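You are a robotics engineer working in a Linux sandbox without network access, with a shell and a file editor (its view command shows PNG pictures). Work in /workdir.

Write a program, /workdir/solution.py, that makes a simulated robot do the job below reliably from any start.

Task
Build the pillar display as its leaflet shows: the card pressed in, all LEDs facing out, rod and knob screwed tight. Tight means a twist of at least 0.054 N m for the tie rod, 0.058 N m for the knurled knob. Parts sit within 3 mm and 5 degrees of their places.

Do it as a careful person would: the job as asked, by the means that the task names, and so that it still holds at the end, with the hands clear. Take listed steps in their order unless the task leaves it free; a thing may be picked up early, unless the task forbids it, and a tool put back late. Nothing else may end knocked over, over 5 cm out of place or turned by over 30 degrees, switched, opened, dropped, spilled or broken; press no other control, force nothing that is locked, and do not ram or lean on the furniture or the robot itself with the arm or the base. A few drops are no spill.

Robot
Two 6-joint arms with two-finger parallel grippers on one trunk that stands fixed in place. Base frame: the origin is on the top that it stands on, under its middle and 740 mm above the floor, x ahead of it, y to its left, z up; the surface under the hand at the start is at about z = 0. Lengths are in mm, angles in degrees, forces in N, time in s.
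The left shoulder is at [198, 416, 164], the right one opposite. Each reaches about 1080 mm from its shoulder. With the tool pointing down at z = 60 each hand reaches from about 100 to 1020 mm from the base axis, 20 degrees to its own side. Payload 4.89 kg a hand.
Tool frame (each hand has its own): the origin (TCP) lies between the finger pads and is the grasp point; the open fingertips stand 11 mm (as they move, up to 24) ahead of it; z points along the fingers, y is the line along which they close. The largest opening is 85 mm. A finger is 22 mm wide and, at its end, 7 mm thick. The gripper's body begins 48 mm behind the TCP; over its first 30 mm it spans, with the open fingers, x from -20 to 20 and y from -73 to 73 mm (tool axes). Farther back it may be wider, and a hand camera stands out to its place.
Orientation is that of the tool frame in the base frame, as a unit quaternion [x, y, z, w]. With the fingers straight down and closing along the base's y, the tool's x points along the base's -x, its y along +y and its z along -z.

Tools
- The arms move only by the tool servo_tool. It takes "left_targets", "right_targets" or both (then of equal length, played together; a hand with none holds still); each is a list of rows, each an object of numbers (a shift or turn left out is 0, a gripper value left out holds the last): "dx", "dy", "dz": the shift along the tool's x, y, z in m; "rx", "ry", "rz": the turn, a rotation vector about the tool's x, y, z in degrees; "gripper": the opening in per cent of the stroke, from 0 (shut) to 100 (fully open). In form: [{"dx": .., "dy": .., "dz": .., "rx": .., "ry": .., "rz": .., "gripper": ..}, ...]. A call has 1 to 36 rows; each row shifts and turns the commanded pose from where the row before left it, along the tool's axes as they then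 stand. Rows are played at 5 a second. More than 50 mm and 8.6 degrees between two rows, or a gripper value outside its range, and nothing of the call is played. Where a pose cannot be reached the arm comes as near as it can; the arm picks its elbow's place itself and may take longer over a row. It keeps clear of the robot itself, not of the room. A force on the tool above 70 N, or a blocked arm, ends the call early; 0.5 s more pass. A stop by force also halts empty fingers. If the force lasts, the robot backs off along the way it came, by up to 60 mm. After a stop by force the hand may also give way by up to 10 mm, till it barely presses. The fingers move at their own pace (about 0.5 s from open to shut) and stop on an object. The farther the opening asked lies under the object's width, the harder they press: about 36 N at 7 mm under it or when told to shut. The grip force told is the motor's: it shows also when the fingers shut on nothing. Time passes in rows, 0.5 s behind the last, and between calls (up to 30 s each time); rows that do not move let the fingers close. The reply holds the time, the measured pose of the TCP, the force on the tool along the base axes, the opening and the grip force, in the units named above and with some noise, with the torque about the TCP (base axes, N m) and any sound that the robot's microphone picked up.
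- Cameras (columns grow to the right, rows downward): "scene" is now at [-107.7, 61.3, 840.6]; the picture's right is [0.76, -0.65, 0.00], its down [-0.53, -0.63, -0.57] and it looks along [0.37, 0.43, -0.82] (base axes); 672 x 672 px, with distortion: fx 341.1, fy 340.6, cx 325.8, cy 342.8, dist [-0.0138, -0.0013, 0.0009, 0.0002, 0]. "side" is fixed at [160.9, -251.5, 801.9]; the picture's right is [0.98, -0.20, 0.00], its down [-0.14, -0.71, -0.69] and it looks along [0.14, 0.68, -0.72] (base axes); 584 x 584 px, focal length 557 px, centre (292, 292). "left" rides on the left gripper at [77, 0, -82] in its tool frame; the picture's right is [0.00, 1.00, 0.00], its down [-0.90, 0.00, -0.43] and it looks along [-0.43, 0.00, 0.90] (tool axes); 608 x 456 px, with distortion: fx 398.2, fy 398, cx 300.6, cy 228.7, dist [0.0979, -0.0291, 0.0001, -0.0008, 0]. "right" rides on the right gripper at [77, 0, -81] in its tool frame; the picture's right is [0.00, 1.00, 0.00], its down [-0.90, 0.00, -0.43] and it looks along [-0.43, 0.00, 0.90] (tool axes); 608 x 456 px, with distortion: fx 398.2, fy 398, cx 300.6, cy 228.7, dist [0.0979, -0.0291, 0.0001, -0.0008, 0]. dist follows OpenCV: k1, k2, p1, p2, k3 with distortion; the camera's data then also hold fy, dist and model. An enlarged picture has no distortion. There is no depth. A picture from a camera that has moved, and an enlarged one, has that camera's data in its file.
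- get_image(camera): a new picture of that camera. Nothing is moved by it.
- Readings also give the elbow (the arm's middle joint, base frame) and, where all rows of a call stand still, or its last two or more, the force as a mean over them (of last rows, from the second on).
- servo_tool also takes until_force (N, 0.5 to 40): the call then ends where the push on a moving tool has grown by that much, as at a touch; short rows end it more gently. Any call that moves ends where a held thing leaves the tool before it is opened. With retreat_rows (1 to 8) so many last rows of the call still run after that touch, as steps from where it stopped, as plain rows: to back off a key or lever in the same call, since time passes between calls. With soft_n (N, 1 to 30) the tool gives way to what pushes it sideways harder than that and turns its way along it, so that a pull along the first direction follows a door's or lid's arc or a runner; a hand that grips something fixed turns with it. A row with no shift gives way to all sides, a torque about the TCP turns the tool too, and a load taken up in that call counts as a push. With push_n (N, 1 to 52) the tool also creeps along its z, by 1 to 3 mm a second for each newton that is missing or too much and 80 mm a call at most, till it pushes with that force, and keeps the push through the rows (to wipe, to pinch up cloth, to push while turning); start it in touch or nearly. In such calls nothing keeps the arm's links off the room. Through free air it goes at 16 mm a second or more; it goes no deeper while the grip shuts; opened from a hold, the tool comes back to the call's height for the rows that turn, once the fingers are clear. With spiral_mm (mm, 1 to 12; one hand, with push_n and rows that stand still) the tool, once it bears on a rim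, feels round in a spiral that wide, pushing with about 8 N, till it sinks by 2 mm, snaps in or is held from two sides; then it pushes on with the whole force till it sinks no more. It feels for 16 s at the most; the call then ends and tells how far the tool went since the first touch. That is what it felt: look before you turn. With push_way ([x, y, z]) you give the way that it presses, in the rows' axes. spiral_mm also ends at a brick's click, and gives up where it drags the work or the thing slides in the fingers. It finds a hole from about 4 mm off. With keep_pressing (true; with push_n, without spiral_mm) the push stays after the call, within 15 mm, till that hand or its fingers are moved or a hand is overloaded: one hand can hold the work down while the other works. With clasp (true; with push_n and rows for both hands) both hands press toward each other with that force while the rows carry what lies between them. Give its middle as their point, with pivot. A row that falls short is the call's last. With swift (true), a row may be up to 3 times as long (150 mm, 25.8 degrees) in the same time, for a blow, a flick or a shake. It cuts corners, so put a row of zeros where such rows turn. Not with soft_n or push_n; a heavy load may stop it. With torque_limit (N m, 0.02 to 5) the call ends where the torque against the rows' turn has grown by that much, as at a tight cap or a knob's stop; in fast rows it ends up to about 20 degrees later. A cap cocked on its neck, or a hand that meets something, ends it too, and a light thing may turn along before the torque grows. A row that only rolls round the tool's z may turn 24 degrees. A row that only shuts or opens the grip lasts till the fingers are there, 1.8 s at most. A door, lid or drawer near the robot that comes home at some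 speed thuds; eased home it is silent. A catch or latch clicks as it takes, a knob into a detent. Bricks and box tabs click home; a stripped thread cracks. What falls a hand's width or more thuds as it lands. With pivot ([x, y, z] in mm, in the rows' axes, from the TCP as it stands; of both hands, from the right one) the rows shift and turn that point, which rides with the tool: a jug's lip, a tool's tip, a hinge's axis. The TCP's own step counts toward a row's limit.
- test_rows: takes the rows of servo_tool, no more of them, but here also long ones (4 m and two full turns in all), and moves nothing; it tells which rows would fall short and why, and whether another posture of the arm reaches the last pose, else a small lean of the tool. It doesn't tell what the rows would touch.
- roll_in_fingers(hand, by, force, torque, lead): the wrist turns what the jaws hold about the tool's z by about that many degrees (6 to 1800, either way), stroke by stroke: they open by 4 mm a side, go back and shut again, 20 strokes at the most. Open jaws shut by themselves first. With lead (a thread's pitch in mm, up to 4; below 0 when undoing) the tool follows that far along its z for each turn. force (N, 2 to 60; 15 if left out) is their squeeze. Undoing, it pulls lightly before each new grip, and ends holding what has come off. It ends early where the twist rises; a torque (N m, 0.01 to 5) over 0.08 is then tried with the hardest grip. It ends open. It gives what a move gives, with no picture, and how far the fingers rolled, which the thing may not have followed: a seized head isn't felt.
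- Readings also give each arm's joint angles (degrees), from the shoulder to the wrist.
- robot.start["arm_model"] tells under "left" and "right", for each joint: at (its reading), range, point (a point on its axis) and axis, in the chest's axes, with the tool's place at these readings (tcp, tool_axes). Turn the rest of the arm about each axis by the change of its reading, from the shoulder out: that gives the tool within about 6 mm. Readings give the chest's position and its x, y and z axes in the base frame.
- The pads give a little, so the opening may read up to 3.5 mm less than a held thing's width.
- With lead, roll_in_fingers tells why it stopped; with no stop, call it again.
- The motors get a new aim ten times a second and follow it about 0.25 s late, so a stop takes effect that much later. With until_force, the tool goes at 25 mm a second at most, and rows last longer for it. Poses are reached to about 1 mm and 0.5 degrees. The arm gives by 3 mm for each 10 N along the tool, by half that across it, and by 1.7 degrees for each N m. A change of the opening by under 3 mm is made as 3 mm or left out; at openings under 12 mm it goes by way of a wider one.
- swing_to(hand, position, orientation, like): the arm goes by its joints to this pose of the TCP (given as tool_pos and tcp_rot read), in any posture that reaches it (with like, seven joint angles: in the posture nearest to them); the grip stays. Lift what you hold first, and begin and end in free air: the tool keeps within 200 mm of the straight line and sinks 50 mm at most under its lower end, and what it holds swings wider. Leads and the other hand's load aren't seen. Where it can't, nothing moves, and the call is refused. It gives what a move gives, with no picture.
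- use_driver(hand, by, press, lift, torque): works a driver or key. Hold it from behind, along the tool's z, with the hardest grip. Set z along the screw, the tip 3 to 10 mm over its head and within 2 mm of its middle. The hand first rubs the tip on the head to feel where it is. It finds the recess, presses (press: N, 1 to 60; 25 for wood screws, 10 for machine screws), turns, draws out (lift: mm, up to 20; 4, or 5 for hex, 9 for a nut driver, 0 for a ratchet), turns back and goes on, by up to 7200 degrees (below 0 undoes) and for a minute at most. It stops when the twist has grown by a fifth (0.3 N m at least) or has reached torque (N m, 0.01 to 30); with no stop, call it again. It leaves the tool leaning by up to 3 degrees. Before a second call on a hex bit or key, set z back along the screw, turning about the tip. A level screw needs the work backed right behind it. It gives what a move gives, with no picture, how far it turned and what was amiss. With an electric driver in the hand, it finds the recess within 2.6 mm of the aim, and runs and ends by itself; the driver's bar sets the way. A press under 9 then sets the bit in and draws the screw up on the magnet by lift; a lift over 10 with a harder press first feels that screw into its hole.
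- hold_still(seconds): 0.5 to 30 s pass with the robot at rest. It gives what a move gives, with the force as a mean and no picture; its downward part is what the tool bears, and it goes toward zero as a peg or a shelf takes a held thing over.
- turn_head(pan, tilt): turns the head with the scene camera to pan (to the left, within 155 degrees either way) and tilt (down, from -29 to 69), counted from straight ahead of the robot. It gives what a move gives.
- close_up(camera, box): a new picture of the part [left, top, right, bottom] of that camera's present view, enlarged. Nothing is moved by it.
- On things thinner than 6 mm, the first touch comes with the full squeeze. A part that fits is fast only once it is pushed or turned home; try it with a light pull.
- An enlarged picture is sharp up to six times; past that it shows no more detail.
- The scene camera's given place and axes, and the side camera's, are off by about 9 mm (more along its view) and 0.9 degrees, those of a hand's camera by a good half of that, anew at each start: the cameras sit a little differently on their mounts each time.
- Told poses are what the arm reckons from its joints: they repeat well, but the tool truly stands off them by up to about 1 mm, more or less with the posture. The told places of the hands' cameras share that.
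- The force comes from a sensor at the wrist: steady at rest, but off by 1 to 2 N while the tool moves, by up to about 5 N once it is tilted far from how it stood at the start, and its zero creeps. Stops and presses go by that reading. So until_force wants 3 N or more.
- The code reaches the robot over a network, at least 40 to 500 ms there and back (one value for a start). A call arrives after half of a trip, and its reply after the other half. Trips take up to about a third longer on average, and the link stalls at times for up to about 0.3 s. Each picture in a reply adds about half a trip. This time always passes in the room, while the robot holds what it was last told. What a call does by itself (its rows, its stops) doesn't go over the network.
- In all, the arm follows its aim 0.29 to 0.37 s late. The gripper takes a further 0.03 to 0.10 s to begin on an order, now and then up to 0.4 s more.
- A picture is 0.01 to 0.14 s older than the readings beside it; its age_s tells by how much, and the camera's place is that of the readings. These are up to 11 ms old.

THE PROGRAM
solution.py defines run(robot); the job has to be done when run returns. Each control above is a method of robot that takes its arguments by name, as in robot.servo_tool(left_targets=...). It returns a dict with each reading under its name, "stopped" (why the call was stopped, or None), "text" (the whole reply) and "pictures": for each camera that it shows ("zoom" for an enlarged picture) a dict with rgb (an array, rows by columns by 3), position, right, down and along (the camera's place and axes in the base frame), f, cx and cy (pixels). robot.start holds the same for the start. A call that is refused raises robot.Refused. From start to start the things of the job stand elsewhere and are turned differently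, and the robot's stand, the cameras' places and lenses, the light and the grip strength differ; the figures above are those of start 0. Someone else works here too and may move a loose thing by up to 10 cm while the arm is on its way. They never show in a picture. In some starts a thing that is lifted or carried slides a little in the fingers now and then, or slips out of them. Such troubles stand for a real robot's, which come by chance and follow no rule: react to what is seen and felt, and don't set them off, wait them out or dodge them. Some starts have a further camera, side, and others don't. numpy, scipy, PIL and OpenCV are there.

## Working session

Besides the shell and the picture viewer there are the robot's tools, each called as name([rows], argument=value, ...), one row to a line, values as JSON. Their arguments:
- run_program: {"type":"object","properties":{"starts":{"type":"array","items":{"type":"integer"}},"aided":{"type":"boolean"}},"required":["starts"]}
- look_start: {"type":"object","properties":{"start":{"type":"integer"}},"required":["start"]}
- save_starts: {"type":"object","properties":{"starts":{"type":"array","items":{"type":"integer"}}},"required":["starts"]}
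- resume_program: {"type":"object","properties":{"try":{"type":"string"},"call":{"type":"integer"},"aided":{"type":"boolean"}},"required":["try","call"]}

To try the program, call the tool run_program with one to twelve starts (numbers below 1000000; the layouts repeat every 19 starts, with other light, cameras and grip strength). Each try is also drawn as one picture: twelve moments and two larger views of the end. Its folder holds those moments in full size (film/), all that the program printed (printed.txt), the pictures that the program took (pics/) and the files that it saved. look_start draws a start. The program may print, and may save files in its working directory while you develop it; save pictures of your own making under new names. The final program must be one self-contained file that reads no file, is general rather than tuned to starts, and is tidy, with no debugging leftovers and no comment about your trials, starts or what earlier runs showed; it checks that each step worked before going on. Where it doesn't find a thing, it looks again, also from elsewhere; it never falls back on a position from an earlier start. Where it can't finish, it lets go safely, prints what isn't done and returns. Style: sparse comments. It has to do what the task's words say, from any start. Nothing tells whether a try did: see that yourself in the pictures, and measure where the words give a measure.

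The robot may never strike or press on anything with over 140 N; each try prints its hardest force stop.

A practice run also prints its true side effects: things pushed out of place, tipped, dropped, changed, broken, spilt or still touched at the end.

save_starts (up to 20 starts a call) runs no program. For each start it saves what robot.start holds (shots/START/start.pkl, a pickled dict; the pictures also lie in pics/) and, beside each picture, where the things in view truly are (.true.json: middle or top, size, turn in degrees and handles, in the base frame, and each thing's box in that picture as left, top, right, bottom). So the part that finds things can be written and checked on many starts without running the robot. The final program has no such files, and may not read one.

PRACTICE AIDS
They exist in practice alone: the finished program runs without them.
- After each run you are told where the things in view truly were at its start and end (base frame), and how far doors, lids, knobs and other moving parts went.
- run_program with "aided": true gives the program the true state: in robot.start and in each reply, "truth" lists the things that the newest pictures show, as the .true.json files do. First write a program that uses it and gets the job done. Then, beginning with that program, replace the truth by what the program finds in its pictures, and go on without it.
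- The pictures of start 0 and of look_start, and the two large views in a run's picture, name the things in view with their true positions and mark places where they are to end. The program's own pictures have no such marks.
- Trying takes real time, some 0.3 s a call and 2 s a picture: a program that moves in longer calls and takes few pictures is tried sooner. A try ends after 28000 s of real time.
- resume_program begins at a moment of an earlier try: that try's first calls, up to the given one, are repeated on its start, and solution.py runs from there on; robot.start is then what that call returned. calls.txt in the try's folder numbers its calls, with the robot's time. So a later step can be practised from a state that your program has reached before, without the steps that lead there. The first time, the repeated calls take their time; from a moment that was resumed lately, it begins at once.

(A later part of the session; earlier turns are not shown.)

```bash
cd /workdir; ls; ls src dev; wc -l src/*.py solution.py; ls runs | tail -20
```

```text
dev
pics
runs
shots
solution.py
src
start0
summ.py
summ2.py
dev:
across.py
base0.py
base1.py
build.py
card_only.py
chk.py
dead.py
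det2.py
det3.py
det_data.py
det_test.py
draw.py
drops.py
ed.py
fall.py
foot.py
full.py
hand2.py
hand3.py
hand4.py
hand5.py
hand6.py
hand7.py
hand_test.py
he4.npy
hunt_show.py
hunt_test.py
inject.py
knob.py
layouts.py
lib.py
m1.py
m2.py
m3.py
m4.py
meas.py
mont.py
moved.py
notes.py
odd_cache.py
odd_data.py
odd_eval.py
odd_feat.py
path.py
plan_test.py
probe.py
probe_lean.py
replay.py
resc.py
resc2.py
resc3.py
self.py
show.py
sim.py
sim0_result.txt
slips.py
src_040
src_043
src_045
state.py
stray_data.py
stray_test.py
t.py
tail_survey.py
why.py

src:
a_shapes.py
b_arm.py
c_plan.py
d_view.py
e_find.py
ee_stray.py
f_rig.py
g_sight.py
h_job.py
   258 src/a_shapes.py
   232 src/b_arm.py
   327 src/c_plan.py
   208 src/d_view.py
   182 src/e_find.py
   379 src/ee_stray.py
   306 src/f_rig.py
   398 src/g_sight.py
   478 src/h_job.py
  2822 solution.py
  5590 total
042_start96
042_start98
043_start58
043_start68
043_start71
043_start78
043_start79
043_start80
044_start100
044_start101
044_start102
044_start103
044_start104
045_start58
045_start68
045_start71
045_start78
045_start79
046_start71
047_start71
```

```bash
cd /workdir; cat src/h_job.py
```

```text
# ---------------------------------------------------------------- the job

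TIGHT = 0.08  # N m
NAMES = {'card': 'card', 'rod': 'tie rod', 'post': 'corner post', 'module': 'LED module', 'cap': 'cap', 'knob': 'knob'}


class Slid(Trouble):
    """The held part has slid so far that it has to be taken anew."""


def hops(option):
    """Offsets to try in turn when a part does not go in."""
    if option.parent is None:
        return [(0, 0)]
    if option.grasp.edgewise:
        return [(0, y * (1.4 if option.part.kind == 'card' else 3)) for y in (0, 1, -1, 2, -2, 3, -3, 4, -4)]
    if option.parent.kind == 'rack':
        return [(0, 0), (3, 0), (-3, 0), (6, 0), (-6, 0), (0, 3), (0, -3)]
    if option.part.kind == 'module':
        return [(1.8 * x, 0) for x in (0, 1, -1, 2, -2, 3, -3)] + [(x, y) for x in (0, 1.8, -1.8) for y in (2.5, -2.5)]
    rings = [(r * math.cos(a), r * math.sin(a)) for r, n in ((1.8, 6), (3.6, 10))
             for a in np.arange(n) * 2 * math.pi / n]
    return [(0, 0)] + sorted(rings, key=lambda hop: math.hypot(hop[0], 1.2 * hop[1]))


class Job:
    def __init__(self, robot):
        self.rig = Rig(robot)
        self.world = self.rig.world
        self.planner = Planner(self.world)
        self.sight = Sight(self.rig, self.planner)
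        self.base, self.rack = self.sight.kit['base'], self.sight.kit['rack']
        self.todo = list(ORDER)
        self.rack_moved, self.lost, self.card_home = np.zeros(2), None, False

    def clearance(self, part, grasp):
        """How far the hand draws back from a grasp to have its fingers well over the part."""
        return part.corners()[:, 2].max() - apply(part.T @ grasp.G, (0, 0, PAD))[2] + 40

    def seize(self, option):
        """Looks at a part and shuts the fingers on it."""
        part, arm, grasp = option.part, option.arm, option.grasp
        height = self.clearance(part, grasp)
        self.sight.calibrate(arm)
        if not part.astray:
            self.rig.spread(arm, 85)
            self.sight.look([arm], part.parent or part, part.T @ grasp.G)
        self.rig.spread(arm, grasp.width + SPARE)
        self.rig.travel(arm, part.drawn(grasp.G, height))
        try:
            self.sight.pinpoint(arm, part)
            self.close_on(option, height)
        except Missing:
            if not part.astray:
                self.sight.look([arm], part.parent or part)
            raise

    def close_on(self, option, height):
        part, arm, grasp = option.part, option.arm, option.grasp
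        self.rig.move(arm, [part.drawn(grasp.G, h) for h in (height, height - 24)], 15)
        blocked = self.rig.feel(arm, part.T @ grasp.G)
        if not blocked:
            self.rig.grip(arm, 0)
        note('seize', part.kind, blocked, arm.opening, untwist(inv(arm.T) @ part.T @ grasp.G), self.rig.force(arm))  # DBG
        if blocked or abs(arm.opening - grasp.width) > 2.5:
            self.world.shunned[arm].append(part.T @ grasp.G)
            self.rig.grip(arm, grasp.width + SPARE)
            self.rig.move(arm, part.drawn(grasp.G, height), 15)
            raise Missing(f'the fingers missed the {part.kind}')

    def take(self, option):
        """Takes a part and lifts it; True if it had fallen into its seat and could be finished where it was."""
        part, arm, grasp = option.part, option.arm, option.grasp
        self.seize(option)
        if part.parent is self.rack and len(self.world.on(self.rack)) == 1 and norm(self.rack_moved) > 20:
            self.slide(option, self.rack, -self.rack_moved)
        pad, depth = shift(z=PAD), stroke_of(part, part.parent) + part.sunk
        off = untwist(inv(arm.T @ pad) @ part.T @ grasp.G @ pad) * (1, 0, 1, 0, 1, 0)
        lifted = [part.drawn(grasp.G, depth + HOVER)]
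        entered = option.parent is self.base and misfit(part, raised(option.target, self.height(option))) < 3
        if not part.astray:
            part.home = part.parent, part.local
        part.attach(arm, arm.T @ pad @ twist(off) @ inv(grasp.G @ pad))
        part.views, part.sunk = [], 0
        arm.held, arm.gripped, arm.slid, self.rig.sounds = part, arm.opening, 0.0, ''
        if entered and self.height(option) < option.stroke + 1.5 and self.holds(option):
            return True
        if depth == 0:
            low = raised(arm.aim, 6)
            aside = (self.rig.way_up(arm, low, 0) or [low])[0]
            lifted = [low, aside, raised(aside, HOVER - 6)]
        self.rig.move(arm, lifted, 10)
        return False

    def slide(self, option, thing, offset):
        """Drags a thing by what is in the fingers, easing its weight so that it does not jam."""
        arm, before = option.arm, option.arm.T
        start = raised(arm.aim, 3)
        self.rig.move(arm, start, pressing=True)
        self.rig.feel(arm, shift(*offset * (1 + 3 / norm(offset))) @ start, 35)
        self.rig.move(arm, shift(*(arm.T - before)[:2, 3]) @ before)
        moved = (arm.T - before)[:2, 3]
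        note('slide', thing.kind, offset, moved)  # DBG
        thing.local = shift(*moved) @ thing.local
        if thing is self.rack:
            self.rack_moved = self.rack_moved + moved

    def let_go(self, option):
        arm = option.arm
        self.rig.grip(arm, option.grasp.width + LOOSE)
        self.rig.move(arm, raised(arm.aim, self.clearance(option.part, option.grasp)), 15)

    def make_room(self):
        """Slides the rack and the base away from a shoulder where they stand too near it."""
        for _ in range(3):
            offsets = self.planner.make_room(self.base, self.rack, self.todo)
            note('room', *offsets)  # DBG
            if not np.any(offsets):
                return
            for thing, offset in zip((self.rack, self.base), offsets):
                option = self.planner.drag(thing, offset) if offset.any() else None
                if option:
                    self.seize(option)
                    self.slide(option, thing, offset)
                    self.let_go(option)
                    self.sight.look([option.arm], thing, option.arm.T)

    def prepare(self):
        main = min(self.world.arms, key=lambda arm: norm(arm.foot - self.base.T[:3, 3]))
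        self.sight.calibrate(main)
        for kind in ('rack', 'holder'):
            self.sight.look(self.world.arms, self.sight.kit[kind])
        self.sight.fence()
        self.make_room()

    def detour(self, part):
        """A first move for a part on the table that cannot go to the base as it is."""
        planner, spots = self.planner, self.sight.free_spots(part)
        if not part.astray:
            return planner.relay(part, spots, lambda: planner.to_base(part, self.base))
        return planner.rescue(part, self.base, spots) or part.kind != 'cap' and planner.relay(
            part, self.sight.free_spots(part, part.shape.height / 2), lambda: planner.rescue(part, self.base, spots[:4]),
            lying(part)) or None

    def nudge(self, part):
        """Pushes a stray part that cannot be taken where it lies to where it can, or at least to another place."""
        kept, best = part.local, None
        visited = [T for thing, T in self.sight.refuted if thing is part]
        for push in itertools.islice(self.planner.pushes(part, visited), 24):
            part.local = shift(*push[2]) @ kept
            good = self.detour(part)
            best = push if good or not best else best
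            if good:
                break
        part.local = kept
        if best:
            arm, T, offset = best
            self.rig.grip(arm, 0)
            self.rig.travel(arm, raised(T, 40))
            self.rig.feel(arm, raised(T, -3), 5, 3, 5)
            start = raised(arm.T, 1.5)
            if gap(start, T)[0] < 4:
                self.rig.move(arm, start)
                self.rig.feel(arm, shift(*offset) @ start, 7, 3)
                part.local = shift(*(arm.T - start)[:2, 3]) @ kept
                self.rig.move(arm, shift(*-3 * unit(offset)) @ arm.aim)
            note('nudge', part.kind, offset, untwist(inv(T) @ start), (arm.T - start)[:3, 3], self.rig.force(arm), bool(good))  # DBG
            self.rig.move(arm, raised(arm.aim, 40), 15)

    def choose(self, kind):
        loose = next((t for t in self.world.things if t.kind == kind and t.parent is None), None)
        option = self.planner.next_move(kind, self.base) or loose and self.detour(loose)
        if loose and (option is None and (loose.astray or not self.planner.all_picks(loose))
                      or loose.astray and self.sight.trust(loose, loose.T) < 0.65):
            self.nudge(loose)
            self.lose(loose)
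            raise Trouble(f'the {kind} could not be taken where it lay')
        if option is None:
            self.make_room()
            raise Trouble(f'no arm can bring the {kind} to the base')
        note('choose', kind, option.arm.name, f'{option.cost:.1f}', option.parent and option.parent.kind, np.round(option.seat[:3, 3]), option.grasp.width, f'{math.degrees(math.acos(min(1, -option.grasp.G[2, 2]))):.0f}')  # DBG
        return option

    def height(self, option):
        """How far the part is above its seat."""
        return option.part.T[2, 3] - option.target[2, 3]

    def check_grasp(self, option, limit):
        part, arm = option.part, option.arm
        self.sight.in_hand(arm)
        swing = gap(inv(part.local), option.grasp.G)[1] * (part.kind == 'cap')
        if option.parent is self.base and (arm.slid > limit or swing > 3.5):
            raise Slid(f'the {part.kind} has slid in the fingers')

    def aim(self, option):
        """Measures the seat and the held part from beside the seat, then goes over it."""
        part, arm = option.part, option.arm

        def over(height):
            return raised(option.target @ inv(part.local), option.stroke + HOVER + height)
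        if option.parent is None:
            self.rig.travel(arm, over(0))
        else:
            y = over(0)[:3, 1]
            poses = [((abs(a) + abs(b) + h) / 30, shift(*(a * unit(np.cross(UP, y)) + b * y)) @ over(h))
                     for a in (0, -40) for b in (22, -22, 50, -50) for h in (5, 35)]
            self.sight.look([arm], option.parent, over(0), poses)
        self.check_grasp(option, 8 if part.kind == 'card' else math.inf)
        self.rig.travel(arm, over(0))

    def insert(self, option):
        """Lowers the held part into its seat; if that fails, it is drawn straight out again unless it holds fast."""
        try:
            self.feel_in(option)
        except Trouble as trouble:
            out = raised(option.arm.aim, max(option.stroke - self.height(option), 0) + HOVER)
            if isinstance(trouble, Dropped) or not self.rig.feel(option.arm, out, 10):
                raise

    def feel_in(self, option):
        part, arm = option.part, option.arm
        height = option.stroke + 2
        for k, hop in enumerate(hops(option)):
            goal = option.target @ shift(*hop) @ inv(part.local)
            self.rig.feel(arm, raised(goal, height + 3))
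            note('over', part.kind, np.round(hop, 1), untwist(inv(option.target @ shift(*hop)) @ part.T))  # DBG
            touched = self.rig.feel(arm, raised(goal, -8), 6, 3.5, 10)
            note('touch', part.kind, touched, untwist(inv(option.target) @ part.T), self.rig.force(arm), truth(part))  # DBG
            if not touched or k == 0 and option.parent and self.sight.has_moved(arm, option.parent):
                break
            height = max(self.height(option), option.stroke)
            if self.holds(option):
                return
            self.rig.move(arm, raised(arm.aim, max(height - self.height(option), 0) + 3), 10)
        raise (Slid if arm.slid > 2.5 and k else Trouble)(f'the {part.kind} does not go in')

    def holds(self, option):
        """Finishes what the first touch began, and tells whether the part may be let go."""
        kind, height = option.part.kind, self.height(option)
        if option.parent is self.base and kind == 'card':
            return self.press_card(option)
        if option.parent is self.base and kind in ('rod', 'knob'):
            return self.start_thread(option)
        if kind != 'cap' and 4 < height < min(option.stroke - 8, 30):
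            self.rig.feel(option.arm, raised(option.arm.aim, -height - 8), 12, 3.5, 10)
            self.rig.move(option.arm, raised(option.arm.aim, 1.5))
            return True
        return height < (4 if option.parent else 12)

    def press_card(self, option):
        """Presses until the slot snaps; hard only once the slot has a hold of the card."""
        arm = option.arm
        if self.height(option) < 0.5 and 'snap' not in self.rig.sounds and not self.resists(arm, arm.T):
            return False
        if not self.snaps(arm, 15):
            entered = option.part.T
            if self.height(option) > 4.3 and not self.resists(arm, arm.T):
                return False
            if not self.snaps(arm, 24):
                if not self.resists(arm, arm.T):
                    raise Slid('the card has slid in the fingers')
                if option.grasp.edgewise:
                    return True
                self.bear_on_shield(option, raised(entered, 0.7))
                if not (self.snaps(arm, 32) or self.snaps(arm, 40) or self.resists(arm, arm.T)):
                    raise Slid('the card does not hold')
        self.rig.feel(arm, raised(arm.aim, -8), 10, 2)
        note('card', f'{self.height(option):.1f}', self.rig.force(arm))  # DBG
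        self.card_home = True
        return True

    def snaps(self, arm, force):
        """Presses straight down, allowing for the arm's greater give along the tool, unless a snap has been heard."""
        if 'snap' not in self.rig.sounds:
            give = 0.15 * force * (UP + arm.T[2, 2] * arm.T[:3, 2])
            self.rig.move(arm, shift(*-give - 7 * UP) @ arm.T, 2, until_force=force)
            note('card', force, f'{arm.held.T[2, 3] - 35.5:.1f}', self.rig.reply.get('heard'), self.rig.force(arm))  # DBG
        return 'snap' in self.rig.sounds

    def bear_on_shield(self, option, card):
        """Takes the card anew by its top, with the fingertips on the ledge of its shield, where they cannot slide."""
        arm = option.arm
        tips = apply(arm.T, lattice((-11, 11), (0,), (fingertip(2),)))
        tip = tips[tips[:, 2] < tips[:, 2].min() + 1].mean(0)
        self.rig.grip(arm, option.grasp.width + LOOSE)
        with suppress(Trouble):
            self.rig.move(arm, shift(*apply(card, (0, 0, 52.7)) - tip) @ arm.T, 10)
        self.rig.grip(arm, 0)
        option.part.attach(arm, card)
        arm.gripped, arm.slid = arm.opening, SAG
        note('shield', arm.opening)  # DBG

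    def resists(self, arm, T):
        """Whether the held part resists a light pull from the tool pose T."""
        self.rig.move(arm, T, pressing=True)
        rest = self.rig.force(arm)[2]
        self.rig.move(arm, raised(T, 2), pressing=True)
        note('pull', rest, rest - self.rig.force(arm)[2])  # DBG
        return rest - self.rig.force(arm)[2] > 1.5

    def start_thread(self, option):
        """Gives the part half a turn and tries with a light pull whether the thread has taken."""
        arm, axis, start = option.arm, option.target, raised(option.arm.aim, -1)
        spare = max(math.degrees(arm.config(start)[5]) + 169, 0)
        poses = [axis @ turn(z=-a) @ inv(axis) @ start for a in FIRST_TURN if a <= spare]
        self.rig.move(arm, poses, pressing=True)
        note('turned', f'{self.height(option):.1f}', self.rig.force(arm))  # DBG
        taken = self.resists(arm, raised(poses[-1], 1))
        self.rig.move(arm, raised(poses[-1], 0.8) if taken else [raised(T, 3) for T in poses[::-1]])
        return taken

    def tighten(self, option):
        """Turns a part whose thread has taken until the twist stops it twice running."""
        arm, stops, turned = option.arm, 0, 0.0
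        self.rig.grip(arm, option.grasp.width + LOOSE)
        centre = apply(option.target @ option.grasp.G, (0, 0, option.stroke * -0.6))
        centred = np.r_[arm.config(shift(*centre) @ DOWN)[:5], arm.config(arm.T)[5]]
        self.rig.move(arm, curve(arm, [arm.config(arm.aim), centred]))
        while stops < 2 and turned < 4000:
            reply = self.rig.read(self.rig.robot.roll_in_fingers(hand=arm.name, by=900, lead=1.0, torque=TIGHT))
            arm.aim, rolled = arm.T, abs(float(reply.get('fingers rolled', 900)))
            note('roll', reply['stopped'], rolled, arm.T[:3, 3], reply.get('heard'), arm.config(arm.T)[5])  # DBG
            stops = 0 if not reply['stopped'] else stops + 1 if rolled < 45 else 1
            turned += max(rolled, 45)
        return stops == 2

    def release(self, option):
        """Lets go of a part that is down in its place, and checks that it stays there."""
        part, arm, fitted = option.part, option.arm, option.parent is self.base
        arm.held = None
        part.attach(option.parent, option.target)
        if fitted and part.kind in ('rod', 'knob'):
            good = self.tighten(option)
            self.let_go(option)
        else:
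            self.let_go(option)
            good = self.card_home if fitted and part.kind == 'card' else self.sight.seated(arm, part)
        if not good or part.parent is None and part.kind not in TOPS:
            self.lose(part, doubt=not good)
        elif fitted:
            self.todo.remove(part.kind)

    def refuge(self, option, at_home):
        """Where the held part can be put for a new grasp: where it came from, or on the bare table."""
        part, (parent, seat), places = option.part, option.part.home, []
        stands = [([np.eye(4)], 0)] * (part.kind not in ('card', 'rod'))
        for rests, length in stands + [(lying(part), part.shape.height / 2)] * (part.kind != 'cap'):
            spots = self.sight.free_spots(part, length)
            places += [(None, table_seats(some, rests)) for some in (spots[:6], spots[6:]) if some]
        places.insert(0 if at_home and parent else len(places), (parent, [seat @ turn(z=a) for a in TURNS[part.kind]]))
        return next(filter(None, (self.planner.seating(part, option.arm, option.grasp, *p) for p in places)), option)

    def deliver(self, option):
        """Places the held part; after a failure it tries afresh, and in the end stands the part somewhere safe."""
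        part, arm, grasp = option.part, option.arm, option.grasp
        at_home = itertools.cycle((True, False, False))
        for attempt in range(8):
            try:
                if attempt == 0 and part.upright:
                    self.check_grasp(option, 7 if part.shape.height < 100 else 14)
                self.aim(option)
                self.insert(option)
                return option
            except Trouble as trouble:
                if isinstance(trouble, Dropped):
                    raise
                print(f'Trying again: {trouble}.')
                note('trouble', trouble)  # DBG
                onward = attempt < 3 and option.parent is self.base and not isinstance(trouble, Slid)
            onward = onward and self.planner.seating(part, arm, grasp, *self.planner.open_seats(part, self.base))
            option = onward or self.refuge(option, next(at_home))
        raise Trouble(f'the {part.kind} cannot be set down')

    def lose(self, part, doubt=True):
        """Strikes a part off what is known, so that it is looked for next."""
        part.attach(None, part.T)
        self.sight.refuted += [(part, part.T)] * doubt
        self.world.things.remove(part)
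        self.lost = part

    def recover(self):
        """Finds the lost part; it may be in a seat, in its holder or anywhere around."""
        part, (parent, local) = self.lost, self.lost.home or (None, self.lost.local)
        home, last = local if parent is None else parent.T @ local, part.T[:2, 3]
        seats = [self.base.T @ S for S in self.planner.open_seats(part, self.base)[1]]
        places = [last]
        for place in [home[:2, 3], self.base.T[:2, 3]] + [last + 230 * turn(z=a)[:2, 0] for a in range(0, 360, 60)]:
            places += [place] if norm(places - place).min() > 130 else []
        likely = [home, part.T, level(part.T)] + seats[::len(TURNS[part.kind])]
        part.local, part.views = self.sight.search(part, places, likely)
        if part.kind in ('post', 'module') and part.T[2, 2] < -0.3:
            part.local = part.T @ end_for_end(part)
        if part.shape.rounds:
            part.local = part.T @ turn(z=math.degrees(math.atan2(-part.T[2, 0], part.T[2, 1])))
        self.world.things.append(part)
        self.lost, part.home = None, (parent, local)
        seat = min((self.base.T @ S for S in self.planner.open_seats(part, self.base)[1]), key=lambda S: misfit(part, S))
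        if misfit(part, seat) < 4 and part.kind in ('post', 'module', 'cap'):
            part.attach(self.base, seat)
            part.views = []
            self.todo.remove(part.kind)
        elif parent and min(misfit(part, parent.T @ local @ turn(z=a)) for a in range(0, 360, 90)) < 7:
            part.attach(parent, part.T)
        elif part.kind in TOPS and misfit(part, level(part.T)) < 3:
            part.local, part.views = level(part.T), []
        elif part.upright:
            under = [t for t in self.sight.standing() if box_distances(part.T[:3, 3], t.T, t.shape.boxes) < 45]
            part.sunk = max([stroke_of(part, t) for t in under] + [0])
        note('found', part.kind, part.parent and part.parent.kind, part.astray, part.sunk, untwist(part.T), truth(part))  # DBG

    def step(self):
        if self.lost:
            return self.recover()
        option = self.choose(self.todo[0])
        part, arm = option.part, option.arm
        try:
            self.release(option if self.take(option) else self.deliver(option))
        except Dropped:
            note('dropped', part.kind, part.T[:3, 3])  # DBG
            arm.held = None
            self.lose(part)
            self.rig.grip(arm, option.grasp.width + LOOSE)
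            self.rig.move(arm, raised(arm.aim, max(OVERHEAD - arm.T[2, 3], 40)), 15)
            raise
        except Missing:
            self.lose(part)
            raise

    def loosen(self):
        """Opens fingers that were left shut."""
        for arm in self.world.arms:
            if arm.shut and arm.held is None:
                self.rig.grip(arm, arm.opening + LOOSE)

    def persist(self, action, attempts=6):
        for attempt in range(attempts):
            try:
                return action()
            except Trouble as trouble:
                if attempt == attempts - 1 or isinstance(trouble, Hopeless) or any(arm.held for arm in self.world.arms):
                    raise
                print(f'Trying again: {trouble}.')
                note('trouble', trouble)  # DBG
                self.loosen()

    def build(self):
        self.sight.survey()
        self.persist(self.prepare)
        for _ in range(5 * len(ORDER)):
            if not self.todo:
                return
            self.persist(self.step)
        raise Trouble('too many attempts have failed')

    def withdraw(self):
        """Lowers what is still held until it is borne, lets go and raises the hands."""
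        for arm in self.world.arms:
            with suppress(Trouble):
                if arm.held:
                    self.rig.feel(arm, raised(arm.aim, -arm.held.corners()[:, 2].min() - 8), 5)
            arm.held = None
            with suppress(Trouble):
                self.loosen()
                if arm.T[2, 3] < OVERHEAD + 70:
                    self.rig.move(arm, raised(arm.aim, OVERHEAD + 70 - arm.T[2, 3]), 15)


def run(robot):
    job = Job(robot)
    start_notes(job)  # DBG
    try:
        job.build()
        print('The pillar display is built.')
    except (Trouble, robot.Refused) as trouble:
        print(f'Stopped: {trouble}. Not done:', ', '.join(NAMES[kind] for kind in job.todo))
    job.withdraw()
```

resume_program(try="045_start78", call=150, aided=true)

```text
start 78: the program crashed; ended at 414 s after 1 calls; force stops 0; side effects: none; picture: runs/048_start78/film.png
truly, at the start (base frame, mm): pillar base middle [356.0, -71.0, 21.0], turned 153.0 degrees; corner post middle [326.0, 226.0, 75.0], turned -102.0 degrees; corner post middle [315.0, 172.0, 75.0], turned -102.0 degrees; corner post middle [389.0, 212.0, 75.0], turned -102.0 degrees; corner post middle [378.0, 158.0, 75.0], turned -102.0 degrees; narrow led module middle [310.0, -230.0, 64.0], turned -99.0 degrees; narrow led module middle [363.0, -239.0, 64.0], turned -99.0 degrees; narrow led module middle [416.0, -248.0, 64.0], turned -99.0 degrees; narrow led module middle [470.0, -256.0, 64.0], turned -99.0 degrees; pillar cap middle [489.0, -412.0, 13.0], turned 26.0 degrees; player card middle [367.0, 105.0, 34.0], turned -102.0 degrees; tie rod middle [301.0, 120.0, 83.0], turned -102.0 degrees; knurled knob middle [169.0, -167.0, 9.0], turned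 -170.0 degrees; pillar leaflet middle [627.0, -54.0, 133.0], turned -90.0 degrees; carrying handle middle [471.0, -620.0, 26.0], turned -90.0 degrees; lock holder middle [435.0, -620.0, 7.0], turned -90.0 degrees
truly, at the end (base frame, mm): pillar base middle [356.0, -71.0, 21.0], turned 153.0 degrees; corner post middle [327.0, 225.0, 75.0], turned -102.0 degrees; corner post middle [315.0, 171.0, 75.0], turned -102.0 degrees; corner post middle [389.0, 212.0, 75.0], turned -102.0 degrees; corner post middle [378.0, 158.0, 75.0], turned -102.0 degrees; narrow led module middle [310.0, -230.0, 64.0], turned -99.0 degrees; narrow led module middle [363.0, -239.0, 64.0], turned -99.0 degrees; narrow led module middle [416.0, -248.0, 64.0], turned -99.0 degrees; narrow led module middle [470.0, -256.0, 64.0], turned -99.0 degrees; pillar cap middle [489.0, -412.0, 13.0], turned 26.0 degrees; player card middle [504.0, -142.0, 4.0], turned 179.0 degrees; tie rod middle [302.0, 121.0, 83.0], turned -102.0 degrees; knurled knob middle [169.0, -167.0, 9.0], turned -170.0 degrees; pillar leaflet middle [629.0, -53.0, 133.0], turned -89.0 degrees; module holder middle [390.0, -243.0, 14.0], turned -99.0 degrees; post holder middle [347.0, 165.0, 14.0], turned -102.0 degrees
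Traceback (most recent call last):
  File "solution.py", line 2764, in run
    job.build()
    ~~~~~~~~~^^
  File "solution.py", line 2739, in build
    self.sight.survey()
    ~~~~~~~~~~~~~~~~~^^
  File "solution.py", line 1992, in survey
    whole, *parts = self.rig.head_pictures(45 * side, centres)
                    ~~~~~~~~~~~~~~~~~~~~~~^^^^^^^^^^^^^^^^^^^^
  File "solution.py", line 1886, in head_pictures
    size = np.array(self.robot.start['pictures']['scene']['rgb'].shape[1::-1])
                    ~~~~~~~~~~~~~~~~~~~~~~~~~~~~^^^^^^^^^
KeyError: 'scene'
```

```bash
cd /workdir; cat src/f_rig.py; cat dev/notes.py
```

```text
# ---------------------------------------------------------------- moving

class Dropped(Trouble):
    """The held part has left the fingers."""


class NoWay(Trouble):
    """No free path leads to a pose."""


def between(start, poses, step=44.0, angle=7.5):
    """Poses that lead from start straight through the given ones, in steps no longer than step or angle."""
    found = []
    for last, goal in zip([start, *poses], poses):
        distance, degrees = gap(last, goal)
        count = max(1, math.ceil(max(distance / step, degrees / angle) - 1e-6))
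        found += [blend(last, goal, (k + 1) / count) for k in range(count)]
    return found


def rows_along(start, poses, step, angle):
    poses = between(start, poses, step, angle)
    steps = [untwist(inv(a) @ b) * (1e-3, 1e-3, 1e-3, 1, 1, 1) for a, b in zip([start] + poses, poses)]
    return [dict(zip(('dx', 'dy', 'dz', 'rx', 'ry', 'rz'), v.tolist())) for v in steps]


def curve(arm, configs, step=44.0, angle=7.5):
    """Poses along the configs, each about a row from the last."""
    poses = []
    for a, b in zip(configs, configs[1:]):
        fine = arm.pose(np.linspace(a, b, 9))
        need = np.array([gap(p, q) for p, q in zip(fine, fine[1:])]).max(0) * 8 / (step, angle)
        poses += list(arm.pose(np.linspace(a, b, math.ceil(need.max()) + 1))[1:])
    return poses or [arm.pose(configs[-1])]


def leeway(poses, ends, rooms):
    """The room that the poses of a path should have; near its ends, which have these rooms, it may be tight."""
    points = np.array(poses)[:, :3, 3]
    return np.minimum(12, np.min([room - 1 + 0.08 * norm(points - T[:3, 3]) for T, room in zip(ends, rooms)], 0))


def thread_through(nodes, lengths, free):
    """The shortest chain of free legs from the first node to the second, or None; only promising legs are tried."""
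    near = lengths <= np.sort(lengths)[:, :24][:, -1:]
    graph, tried = lengths * (near | near.T), {}
    while len(tried) < 400:
        before, chain = dijkstra(graph, indices=1, return_predecessors=True)[1], [0]
        while chain[-1] not in (1, -9999):
            chain.append(before[chain[-1]])
        if chain[-1] < 0:
            break
        for i, j in set(zip(chain, chain[1:])) - tried.keys():
            tried[i, j] = free(np.linspace(nodes[i], nodes[j], 3 + int(12 * lengths[i, j]))).all()
            graph[i, j] = graph[j, i] = graph[i, j] * tried[i, j]
        if all(tried[leg] for leg in zip(chain, chain[1:])):
            return nodes[chain]


class Rig:
    """The robot: its calls, and paths that keep clear of what is known."""

    def __init__(self, robot):
        self.robot = robot
        self.robot = Spy(robot)  # DBG
        chest = robot.start['chest position']
        self.arms = [Arm(name, np.add(robot.start['arm_model'][name]['point'][0], chest)) for name in ('left', 'right')]
        self.world, self.sounds, self.dice = World(self.arms), '', np.random.default_rng(0)
        self.read(robot.start)
        for arm in self.arms:
            arm.aim = arm.T

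    def read(self, reply):
        self.reply = reply
        self.sounds += str(reply.get('heard', ''))
        for arm in self.arms:
            arm.T = shift(*reply[arm.name + '_tool_pos'])
            arm.T[:3, :3] = Rotation.from_quat(reply[arm.name + '_tcp_rot']).as_matrix()
            arm.opening = float(reply[arm.name + '_gripper_width'])
        return reply

    def force(self, arm):
        return np.array(self.reply.get(arm.name + '_mean force', self.reply[arm.name + '_wrist_force']), float)

    def servo(self, arm, rows, **options):
        self.read(self.robot.servo_tool(**{arm.name + '_targets': rows}, **options))
        trace(self, arm, rows, options)  # DBG
        return self.reply

    def move(self, arm, poses, step=48.0, angle=8.2, pressing=False, **options):
        """Moves through the poses. True if it got there, False if a touch that was asked for ended it."""
        poses = np.array(poses).reshape(-1, 4, 4)
        if self.in_the_way(arm, poses) and not self.world.other(arm).shut:
            self.park(self.world.other(arm), [arm.T, *poses[::-2]])
        rows = rows_along(arm.aim, poses, step, angle) + [{}, {}]
        for first in range(0, len(rows), 36):
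            stopped = self.servo(arm, rows[first:first + 36], **options)['stopped']
            short = any('out of reach' in key for key in self.reply)
            if stopped or short:
                break
        distance, degrees = gap(poses[-1], arm.T)
        errs(arm, poses[-1], len(rows)) if not stopped else 0  # DBG
        close = distance < 2 and degrees < 1 and not stopped
        pressing = (pressing or norm(self.force(arm)) > 12) and not stopped and not short
        arm.aim = poses[-1] if pressing else blend(poses[-1], arm.T, 0.3 if close else 1)
        if arm.held is not None and (arm.opening < 0.8 or 'left the tool' in (stopped or '')):
            raise Dropped(f'the {arm.held.kind} left the fingers')
        if short or not stopped and distance > 7 + 0.3 * norm(self.force(arm)):
            self.world.margin = min(self.world.margin + 3 * short, 6)
            stopped = 'it fell short'
        if stopped and 'as was asked' not in stopped:
            self.world.shunned[arm].append(poses[-1])
            raise Trouble(f'the {arm.name} arm did not get there: {stopped}')
        return not stopped

    def grip(self, arm, opening):
        arm.shut = opening == 0
        if arm.shut or abs(opening - arm.opening) > 2:
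            self.servo(arm, [{'gripper': min(100.0, opening / 0.852)}])

    def spread(self, arm, opening):
        """Sets the empty fingers to an opening, high up if they have no room for it where they are."""
        now, then = (self.world.room(arm, arm.T, width)[0] for width in (arm.opening, opening))
        note('trouble spread', now, then) if then < min(now, 0) else 0  # DBG
        if then < min(now, 0) and not self.park(arm, [self.world.other(arm).T]):
            raise NoWay(f'the {arm.name} hand has no room to open')
        self.grip(arm, opening)

    def load(self, arm, sag=SAG):
        return arm.held and part_balls(arm.held.shape, arm.held.local, sag)

    def clearest(self, arm, ways, ends, load):
        """The first way that has room to spare, else the one with most, or None; a way is a path and its fine steps."""
        best, most, tight = None, -np.inf, self.world.room(arm, ends, arm.opening, load=load)
        for path, fine in ways:
            room, need = self.world.room(arm, fine, arm.opening, load=load), leeway(fine, ends, tight)
            if (room >= need).all():
                return path
            if (room >= np.minimum(need, 0)).all() and (room - need).min() > most:
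                best, most = path, (room - need).min()
        return best

    def way_up(self, arm, T, sag=SAG):
        """Two poses that lead from T into the open: a step aside from under the robot's joints, and a rise."""
        offsets = [np.zeros(2)] + [d * turn(z=a)[:2, 0] for d in (12, 25, 45, 75) for a in range(0, 360, 45)]
        rise = np.arange(0, max(OVERHEAD + 70 - T[2, 3], 1), 12)
        ways = (([shift(*o) @ T, shift(*o, rise[-1]) @ T],
                 [shift(*f * o) @ T for f in np.arange(0, 1, 0.125)] + [shift(*o, h) @ T for h in rise]) for o in offsets)
        return self.clearest(arm, ways, [T], self.load(arm, sag))

    def arcs(self, arm, first, last):
        """Ways between two poses; a long one leads over the top of everything."""
        start, end, heights = arm.config(first), arm.config(last), [None, 0, 490, 580, 650, 720]
        if norm(last[:2, 3] - first[:2, 3]) > 120:
            balls = carried(np.array([first, last]), self.load(arm) if arm.held else hand_balls(arm.opening))
            over = max(np.array([start[2], end[2]]) + OVERHEAD - (balls[..., 2] - balls[..., 3]).min(1))
            heights = [min(over, 720), min(over + 70, 720)] + heights
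        for height in heights:
            tops = [np.r_[c[:2], max(height, start[2], end[2]), c[3:]] for c in (start, end) if height is not None]
            for top in tops:
                rise = min(top[2] + arm.WRIST * math.sin(top[3]) - arm.SHOULDER, 720)
                top[1] = min(top[1], arm.WRIST * math.cos(top[3]) + math.sqrt(740 ** 2 - rise ** 2))
            yield curve(arm, [start, *tops, end]), curve(arm, [start, *tops, end], 14, 5)

    def route(self, arm, goal):
        """A free path to the goal, or None."""
        ends, load = [arm.aim, goal], self.load(arm)
        if self.world.room(arm, goal, arm.opening, load=load)[0] < -0.5:
            return None
        path = self.clearest(arm, self.arcs(arm, *ends), ends, load)
        if path is None and min(T[2, 3] for T in ends) < OVERHEAD + 50:
            out, back = (self.way_up(arm, T) for T in ends)
            tops = out and back and [out[-1], back[-1]]
            path = tops and self.clearest(arm, self.arcs(arm, *tops), tops, load)
            path = path and between(arm.aim, out) + path + between(back[1], [back[0], goal])
        return path

    def roam(self, arm, goal, shy=False):
        """A path by way of random configs, or None; if shy, it keeps clear of the other arm, too."""
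        ends, load, other = np.array([arm.aim, goal]), self.load(arm), self.world.other(arm)
        tight, bulk = self.world.room(arm, ends, arm.opening, load=load), other.bulk(other.T[None])[0]
        apart = min(26, ball_gaps(arm.bulk(ends[:1]), bulk)[0] - 0.5)

        def free(configs):
            poses = arm.pose(configs)
            good = self.world.room(arm, poses, arm.opening, load=load) >= np.minimum(leeway(poses, ends, tight), 3)
            return good & (ball_gaps(arm.bulk(poses), bulk) >= apart) if shy else good
        scale, (first, last) = np.array([0.22, 100, 100, 0.3, 0.3, 0.7]), arm.config(ends)
        if tight[1] < -0.5 or not free(last[None])[0]:
            return None
        lifts = np.outer((0, 25, 50, 90, 150, 250), np.eye(6)[2])
        centres = np.concatenate([first + lifts, last + lifts, np.linspace(first, last, 6) + lifts[-1]])
        nodes = centres + self.dice.normal(size=(60, *centres.shape)) * scale * np.geomspace(0.05, 1.5, 60)[:, None, None]
        nodes = np.concatenate([centres[1:6], centres[7:], *nodes])
        nodes = nodes[(np.abs(nodes[:, [0, 3, 5]]) < (3, 1.3, 3)).all(1) & (nodes[:, 1] > 0)]
        nodes = np.concatenate([[first, last], nodes[free(nodes)]])
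        chain = thread_through(nodes, norm((nodes[:, None] - nodes) / scale), free)
        return None if chain is None else curve(arm, chain)

    def arm_gap(self, arm, poses, others):
        """For each pose of the other arm, its least distance from this arm at any of the poses."""
        return ball_gaps(self.world.other(arm).bulk(np.array(others)), arm.bulk(np.array(poses)).reshape(-1, 4))

    def in_the_way(self, arm, path):
        """Whether the other arm stands too near a path of this one."""
        other = [self.world.other(arm).T]
        return self.arm_gap(arm, path, other)[0] < min(25, self.arm_gap(arm, [arm.T], other)[0] - 1)

    def stances(self, arm, poses):
        """Poses high up at which an arm is away from poses of the other one, the best first."""
        heading, (low, high) = arm.config(arm.T)[0], self.world.swing(arm)
        stances = [(r, z, 0) for r in (300, 420, 540, 660) for z in (640, 760)] + [(260, 860, -1), (420, 860, -1)]
        spots = np.array([(h, *stance, 0, 0) for stance in stances
                          for h in np.clip(np.r_[heading, np.radians(np.arange(-120, 121, 10))], low, high)])
        spots = np.unique(spots, axis=0)
        parked = arm.pose(spots)
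        apart = np.array([self.arm_gap(arm, [T], poses).min() for T in parked])
        cost = np.maximum(150 - apart, 0) + 25 * np.abs(spots[:, 0] - heading) + np.abs(spots[:, 1] - 420) / 20
        cost += np.maximum(-parked[:, 0, 3], 0) / 4
        cost[(self.world.room(arm, parked, 85, load=self.load(arm)) < 5)
             | (apart < min(30, self.arm_gap(arm, [arm.T], poses).min() + 5))] = np.inf
        return [parked[k] for k in np.argsort(cost)[:16] if cost[k] < np.inf]

    def park(self, arm, poses, in_turn=False):
        """Takes an arm away from poses of the other one; in turn, the other may first have to make way."""
        best, stances = None, self.stances(arm, poses)
        for path in filter(None, itertools.chain((self.route(arm, T) for T in stances),
                                                 (self.roam(arm, T, True) for T in stances[::8]))):
            if not self.in_the_way(arm, path):
                return self.move(arm, path)
            best = best or path
        if best and in_turn and self.park(self.world.other(arm), [arm.T] + best[::-2]):
            return self.park(arm, poses[1:])

    def clear_path(self, arm, goal, effort):
        """A free path, or None. With some effort the arms make way for each other, with more they roam."""
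        for attempt in range(3):
            path = self.route(arm, goal) or effort > 1 and self.roam(arm, goal)
            if not path or not self.in_the_way(arm, path):
                return path
            if not (effort and attempt < 2 and self.park(self.world.other(arm), [arm.T] + path[::-2], True)):
                return effort > 1 and self.roam(arm, goal, True)

    def travel(self, arm, goal, effort=2):
        """Goes to the goal by a free path, and backs off if it meets something there."""
        path = self.clear_path(arm, goal, effort)
        if path:
            steps = list(zip([arm.aim] + path, path))[-2:] if goal[2, 3] < 300 else []
            back = ([arm.aim] + path)[:-6:-1]
            self.move(arm, path[:len(path) - len(steps)] + [blend(a, b, f) for a, b in steps for f in (0.34, 0.67, 1)])
            if norm(self.force(arm)) < 12:
                return
            self.move(arm, back, 25)
        self.world.shunned[arm].append(goal)
        raise NoWay(f'the {arm.name} arm has no free path')

    def feel(self, arm, goal, force=6.0, step=4.0, slack=0.0):
        """Goes toward the goal; True if it meets something twice at one place, or once within slack of the goal."""
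        last = None
        for _ in range(5):
            if self.move(arm, goal, step, until_force=force):
                return False
            if gap(goal, arm.T)[0] < slack or last is not None and gap(last, arm.T)[0] < 1:
                break
            last = arm.T
        return True

    def view(self, arm, tool, rgb=np.zeros((456, 608, 3), np.uint8), f=HAND_FOCAL, centre=HAND_CENTRE):
        """The view from the hand at a tool pose; without a picture it tells what could be seen from there."""
        other = self.world.other(arm)
        screens = [(tool, finger_boxes(arm.opening) + [[-2], [2]])]
        if arm.held is not None:
            screens.append((tool @ arm.held.local, arm.held.shape.screens))
        balls = [arm.links(tool[None])[1][0, :19], other.links(other.T[None])[1][0], arm.column, other.column]
        return View(rgb, f, centre, tool @ MOUNT, arm, screens, np.concatenate(balls))

    def enlarged(self, camera, edges):
        picture = self.robot.close_up(camera=camera, box=edges)['pictures']['zoom']
        T = shift(*picture['position'])
        T[:3, :3] = Rotation.from_matrix(np.transpose([picture[k] for k in ('right', 'down', 'along')])).as_matrix()
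        return picture['rgb'], picture['f'], (picture['cx'], picture['cy']), T

    def picture(self, arm, points=None, margin=12.0):
        """A picture from the hand, enlarged to the points if there are any."""
        low, size = np.zeros(2), HAND_SIZE
        if points is not None:
            uv = np.clip(self.view(arm, arm.T).project(points), 0, HAND_SIZE)
            size = HAND_SIZE * np.clip(((np.ptp(uv, axis=0) + 2 * margin) / HAND_SIZE).max(), 0.2, 1)
            low = np.clip((uv.min(0) + uv.max(0) - size) / 2, 0, HAND_SIZE - size)
        rgb, f, centre, camera = self.enlarged(arm.name, np.r_[low, np.minimum(low + size, HAND_SIZE)].round().tolist())
        tool = camera @ inv(MOUNT)
        tool[:3, 3] = arm.T[:3, 3]
        return self.view(arm, tool, rgb, f, centre)

    def head_pictures(self, pan, centres):
        """The whole view from the head, and enlarged pictures of the table round the centres."""
        self.read(self.robot.turn_head(pan=pan, tilt=62))
        size = np.array(self.robot.start['pictures']['scene']['rgb'].shape[1::-1])
        views = [View(*self.enlarged('scene', [0, 0, *size.tolist()]))]
        for x, y in centres:
            uv = views[0].project(lattice((x - 220, x + 220), (y - 220, y + 220), (0,))) / views[0].rgb.shape[1::-1]
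            edges = np.clip([uv.min(0), uv.max(0)], 0, 1) * size
            views.append(View(*self.enlarged('scene', edges.ravel().round().tolist())))
        return views
import pickle,time,os
np.set_printoptions(precision=2,suppress=True,linewidth=200)
NOTES={'n':0,'job':None,'log':None}
def start_notes(job):
    NOTES['job']=job; NOTES['log']=open('log.txt','w'); NOTES['trace']=open('trace.txt','w'); NOTES['t0']=time.time(); os.makedirs('dbg',exist_ok=True)
def note(*a,match=None,view=None,more=None,pose=None,extra=None):
    job=NOTES['job']; a=list(a)
    if job is None: return
    if match is not None or view is not None:
        NOTES['n']+=1; name=f"dbg/{NOTES['n']:03d}_{a[0]}_{a[1]}"; v=view or match.view
        im=np.clip(v.rgb*1.5,0,255).astype(np.uint8)
        if match is not None:
            for p,f in zip(match.pixels(match.x),match.fits): cv2.circle(im,tuple((p*16).astype(int)),16,(255,255,0) if f else (255,0,255),-1,cv2.LINE_AA,4)
            a+=[f'n={len(match.points)} s={match.support():.2f}',match.x]
        a+=[f"#{NOTES['n']}"]
        if pose is not None:
            g=Thing(a[1],pose)
            for p,q in v.project(apply(pose,edges_of(g,v.T[:3,3]))): cv2.line(im,tuple((p*16).astype(int)),tuple((q*16).astype(int)),(255,255,0),1,cv2.LINE_AA,4)
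        cv2.imwrite(name+'.jpg',im[...,::-1],[cv2.IMWRITE_JPEG_QUALITY,88])
        th=job.world.things
        pickle.dump(dict(rgb=v.rgb.astype(np.uint8),f=v.f,centre=v.centre,told=v.told,eye=None if v.arm is None else v.arm.eye,screens=v.screens,balls=v.balls,ends=job.sight.ends,
            things=[(t.kind,t.T,th.index(t.parent) if t.parent in th else ('arm' if t.parent else None)) for t in th],
            chosen=[] if match is None else [th.index(t) for t in match.things if t in th],frame=None if match is None else match.frame,truth=NOTES.get('truth'),extra=extra or NOTES.get('extra'),pose=pose,more=[dict(rgb=w.rgb.astype(np.uint8),f=w.f,centre=w.centre,T=w.T,screens=w.screens,balls=w.balls) for w in more or []]),open(name+'.pkl','wb'))
    print(f"{job.rig.reply['time_s']:.0f}",*a,file=NOTES['log'],flush=True)
def trace(rig,arm,rows,options):
    if NOTES['job'] is None: return
    r=rig.reply
    print(r['time_s'],arm.name[0],len(rows),options,arm.T[:3,3],arm.opening,r[arm.name+'_wrist_force'],(r['stopped'] or '')[:110],r.get('heard',''),{k:v for k,v in r.items() if k not in rig.robot.start and k not in ('heard','stopped','truth') and 'mean' not in k} or '',file=NOTES['trace'],flush=True)
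def errs(arm,goal,n):
    if NOTES['job'] is None: return
    f=lambda A,B:np.r_[A[:3,3]-B[:3,3],Rotation.from_matrix(A[:3,:3]@B[:3,:3].T).as_rotvec(degrees=True)].round(3).tolist()
    print(repr((arm.name,n,f(goal,arm.aim),f(arm.T,goal),arm.config(arm.T).round(3).tolist())),file=open('errs.txt','a'))

TRUE={'card':'player card','rod':'tie rod','post':'corner post','module':'narrow led module','cap':'pillar cap','knob':'knurled knob','base':'pillar base','holder':'post holder','rack':'module holder'}
class Spy:
    def __init__(self,robot): self.r=robot
    def __getattr__(self,k):
        f=getattr(self.r,k)
        if k!='close_up': return f
        def g(**a):
            r=f(**a); NOTES['truth']=r.get('truth'); return r
        return g
def truth(part,T=None):
    if T is not None: part=Thing(part.kind,T)
    t=NOTES.get('truth')
    if not t: return ''
    if isinstance(t,dict): t=t.get('things',[])
    mid=apply(part.T,part.shape.bounds.mean(0))
    c=[(np.array(x['centre'])-mid,x) for x in t if x['name']==TRUE[part.kind]]
    if not c: return 'TRUE none'
    d,x=min(c,key=lambda e:norm(e[0]))
    return f"TRUE {np.round(d@part.T[:3,:3],1)} tilt {x.get('tilt')}"
```

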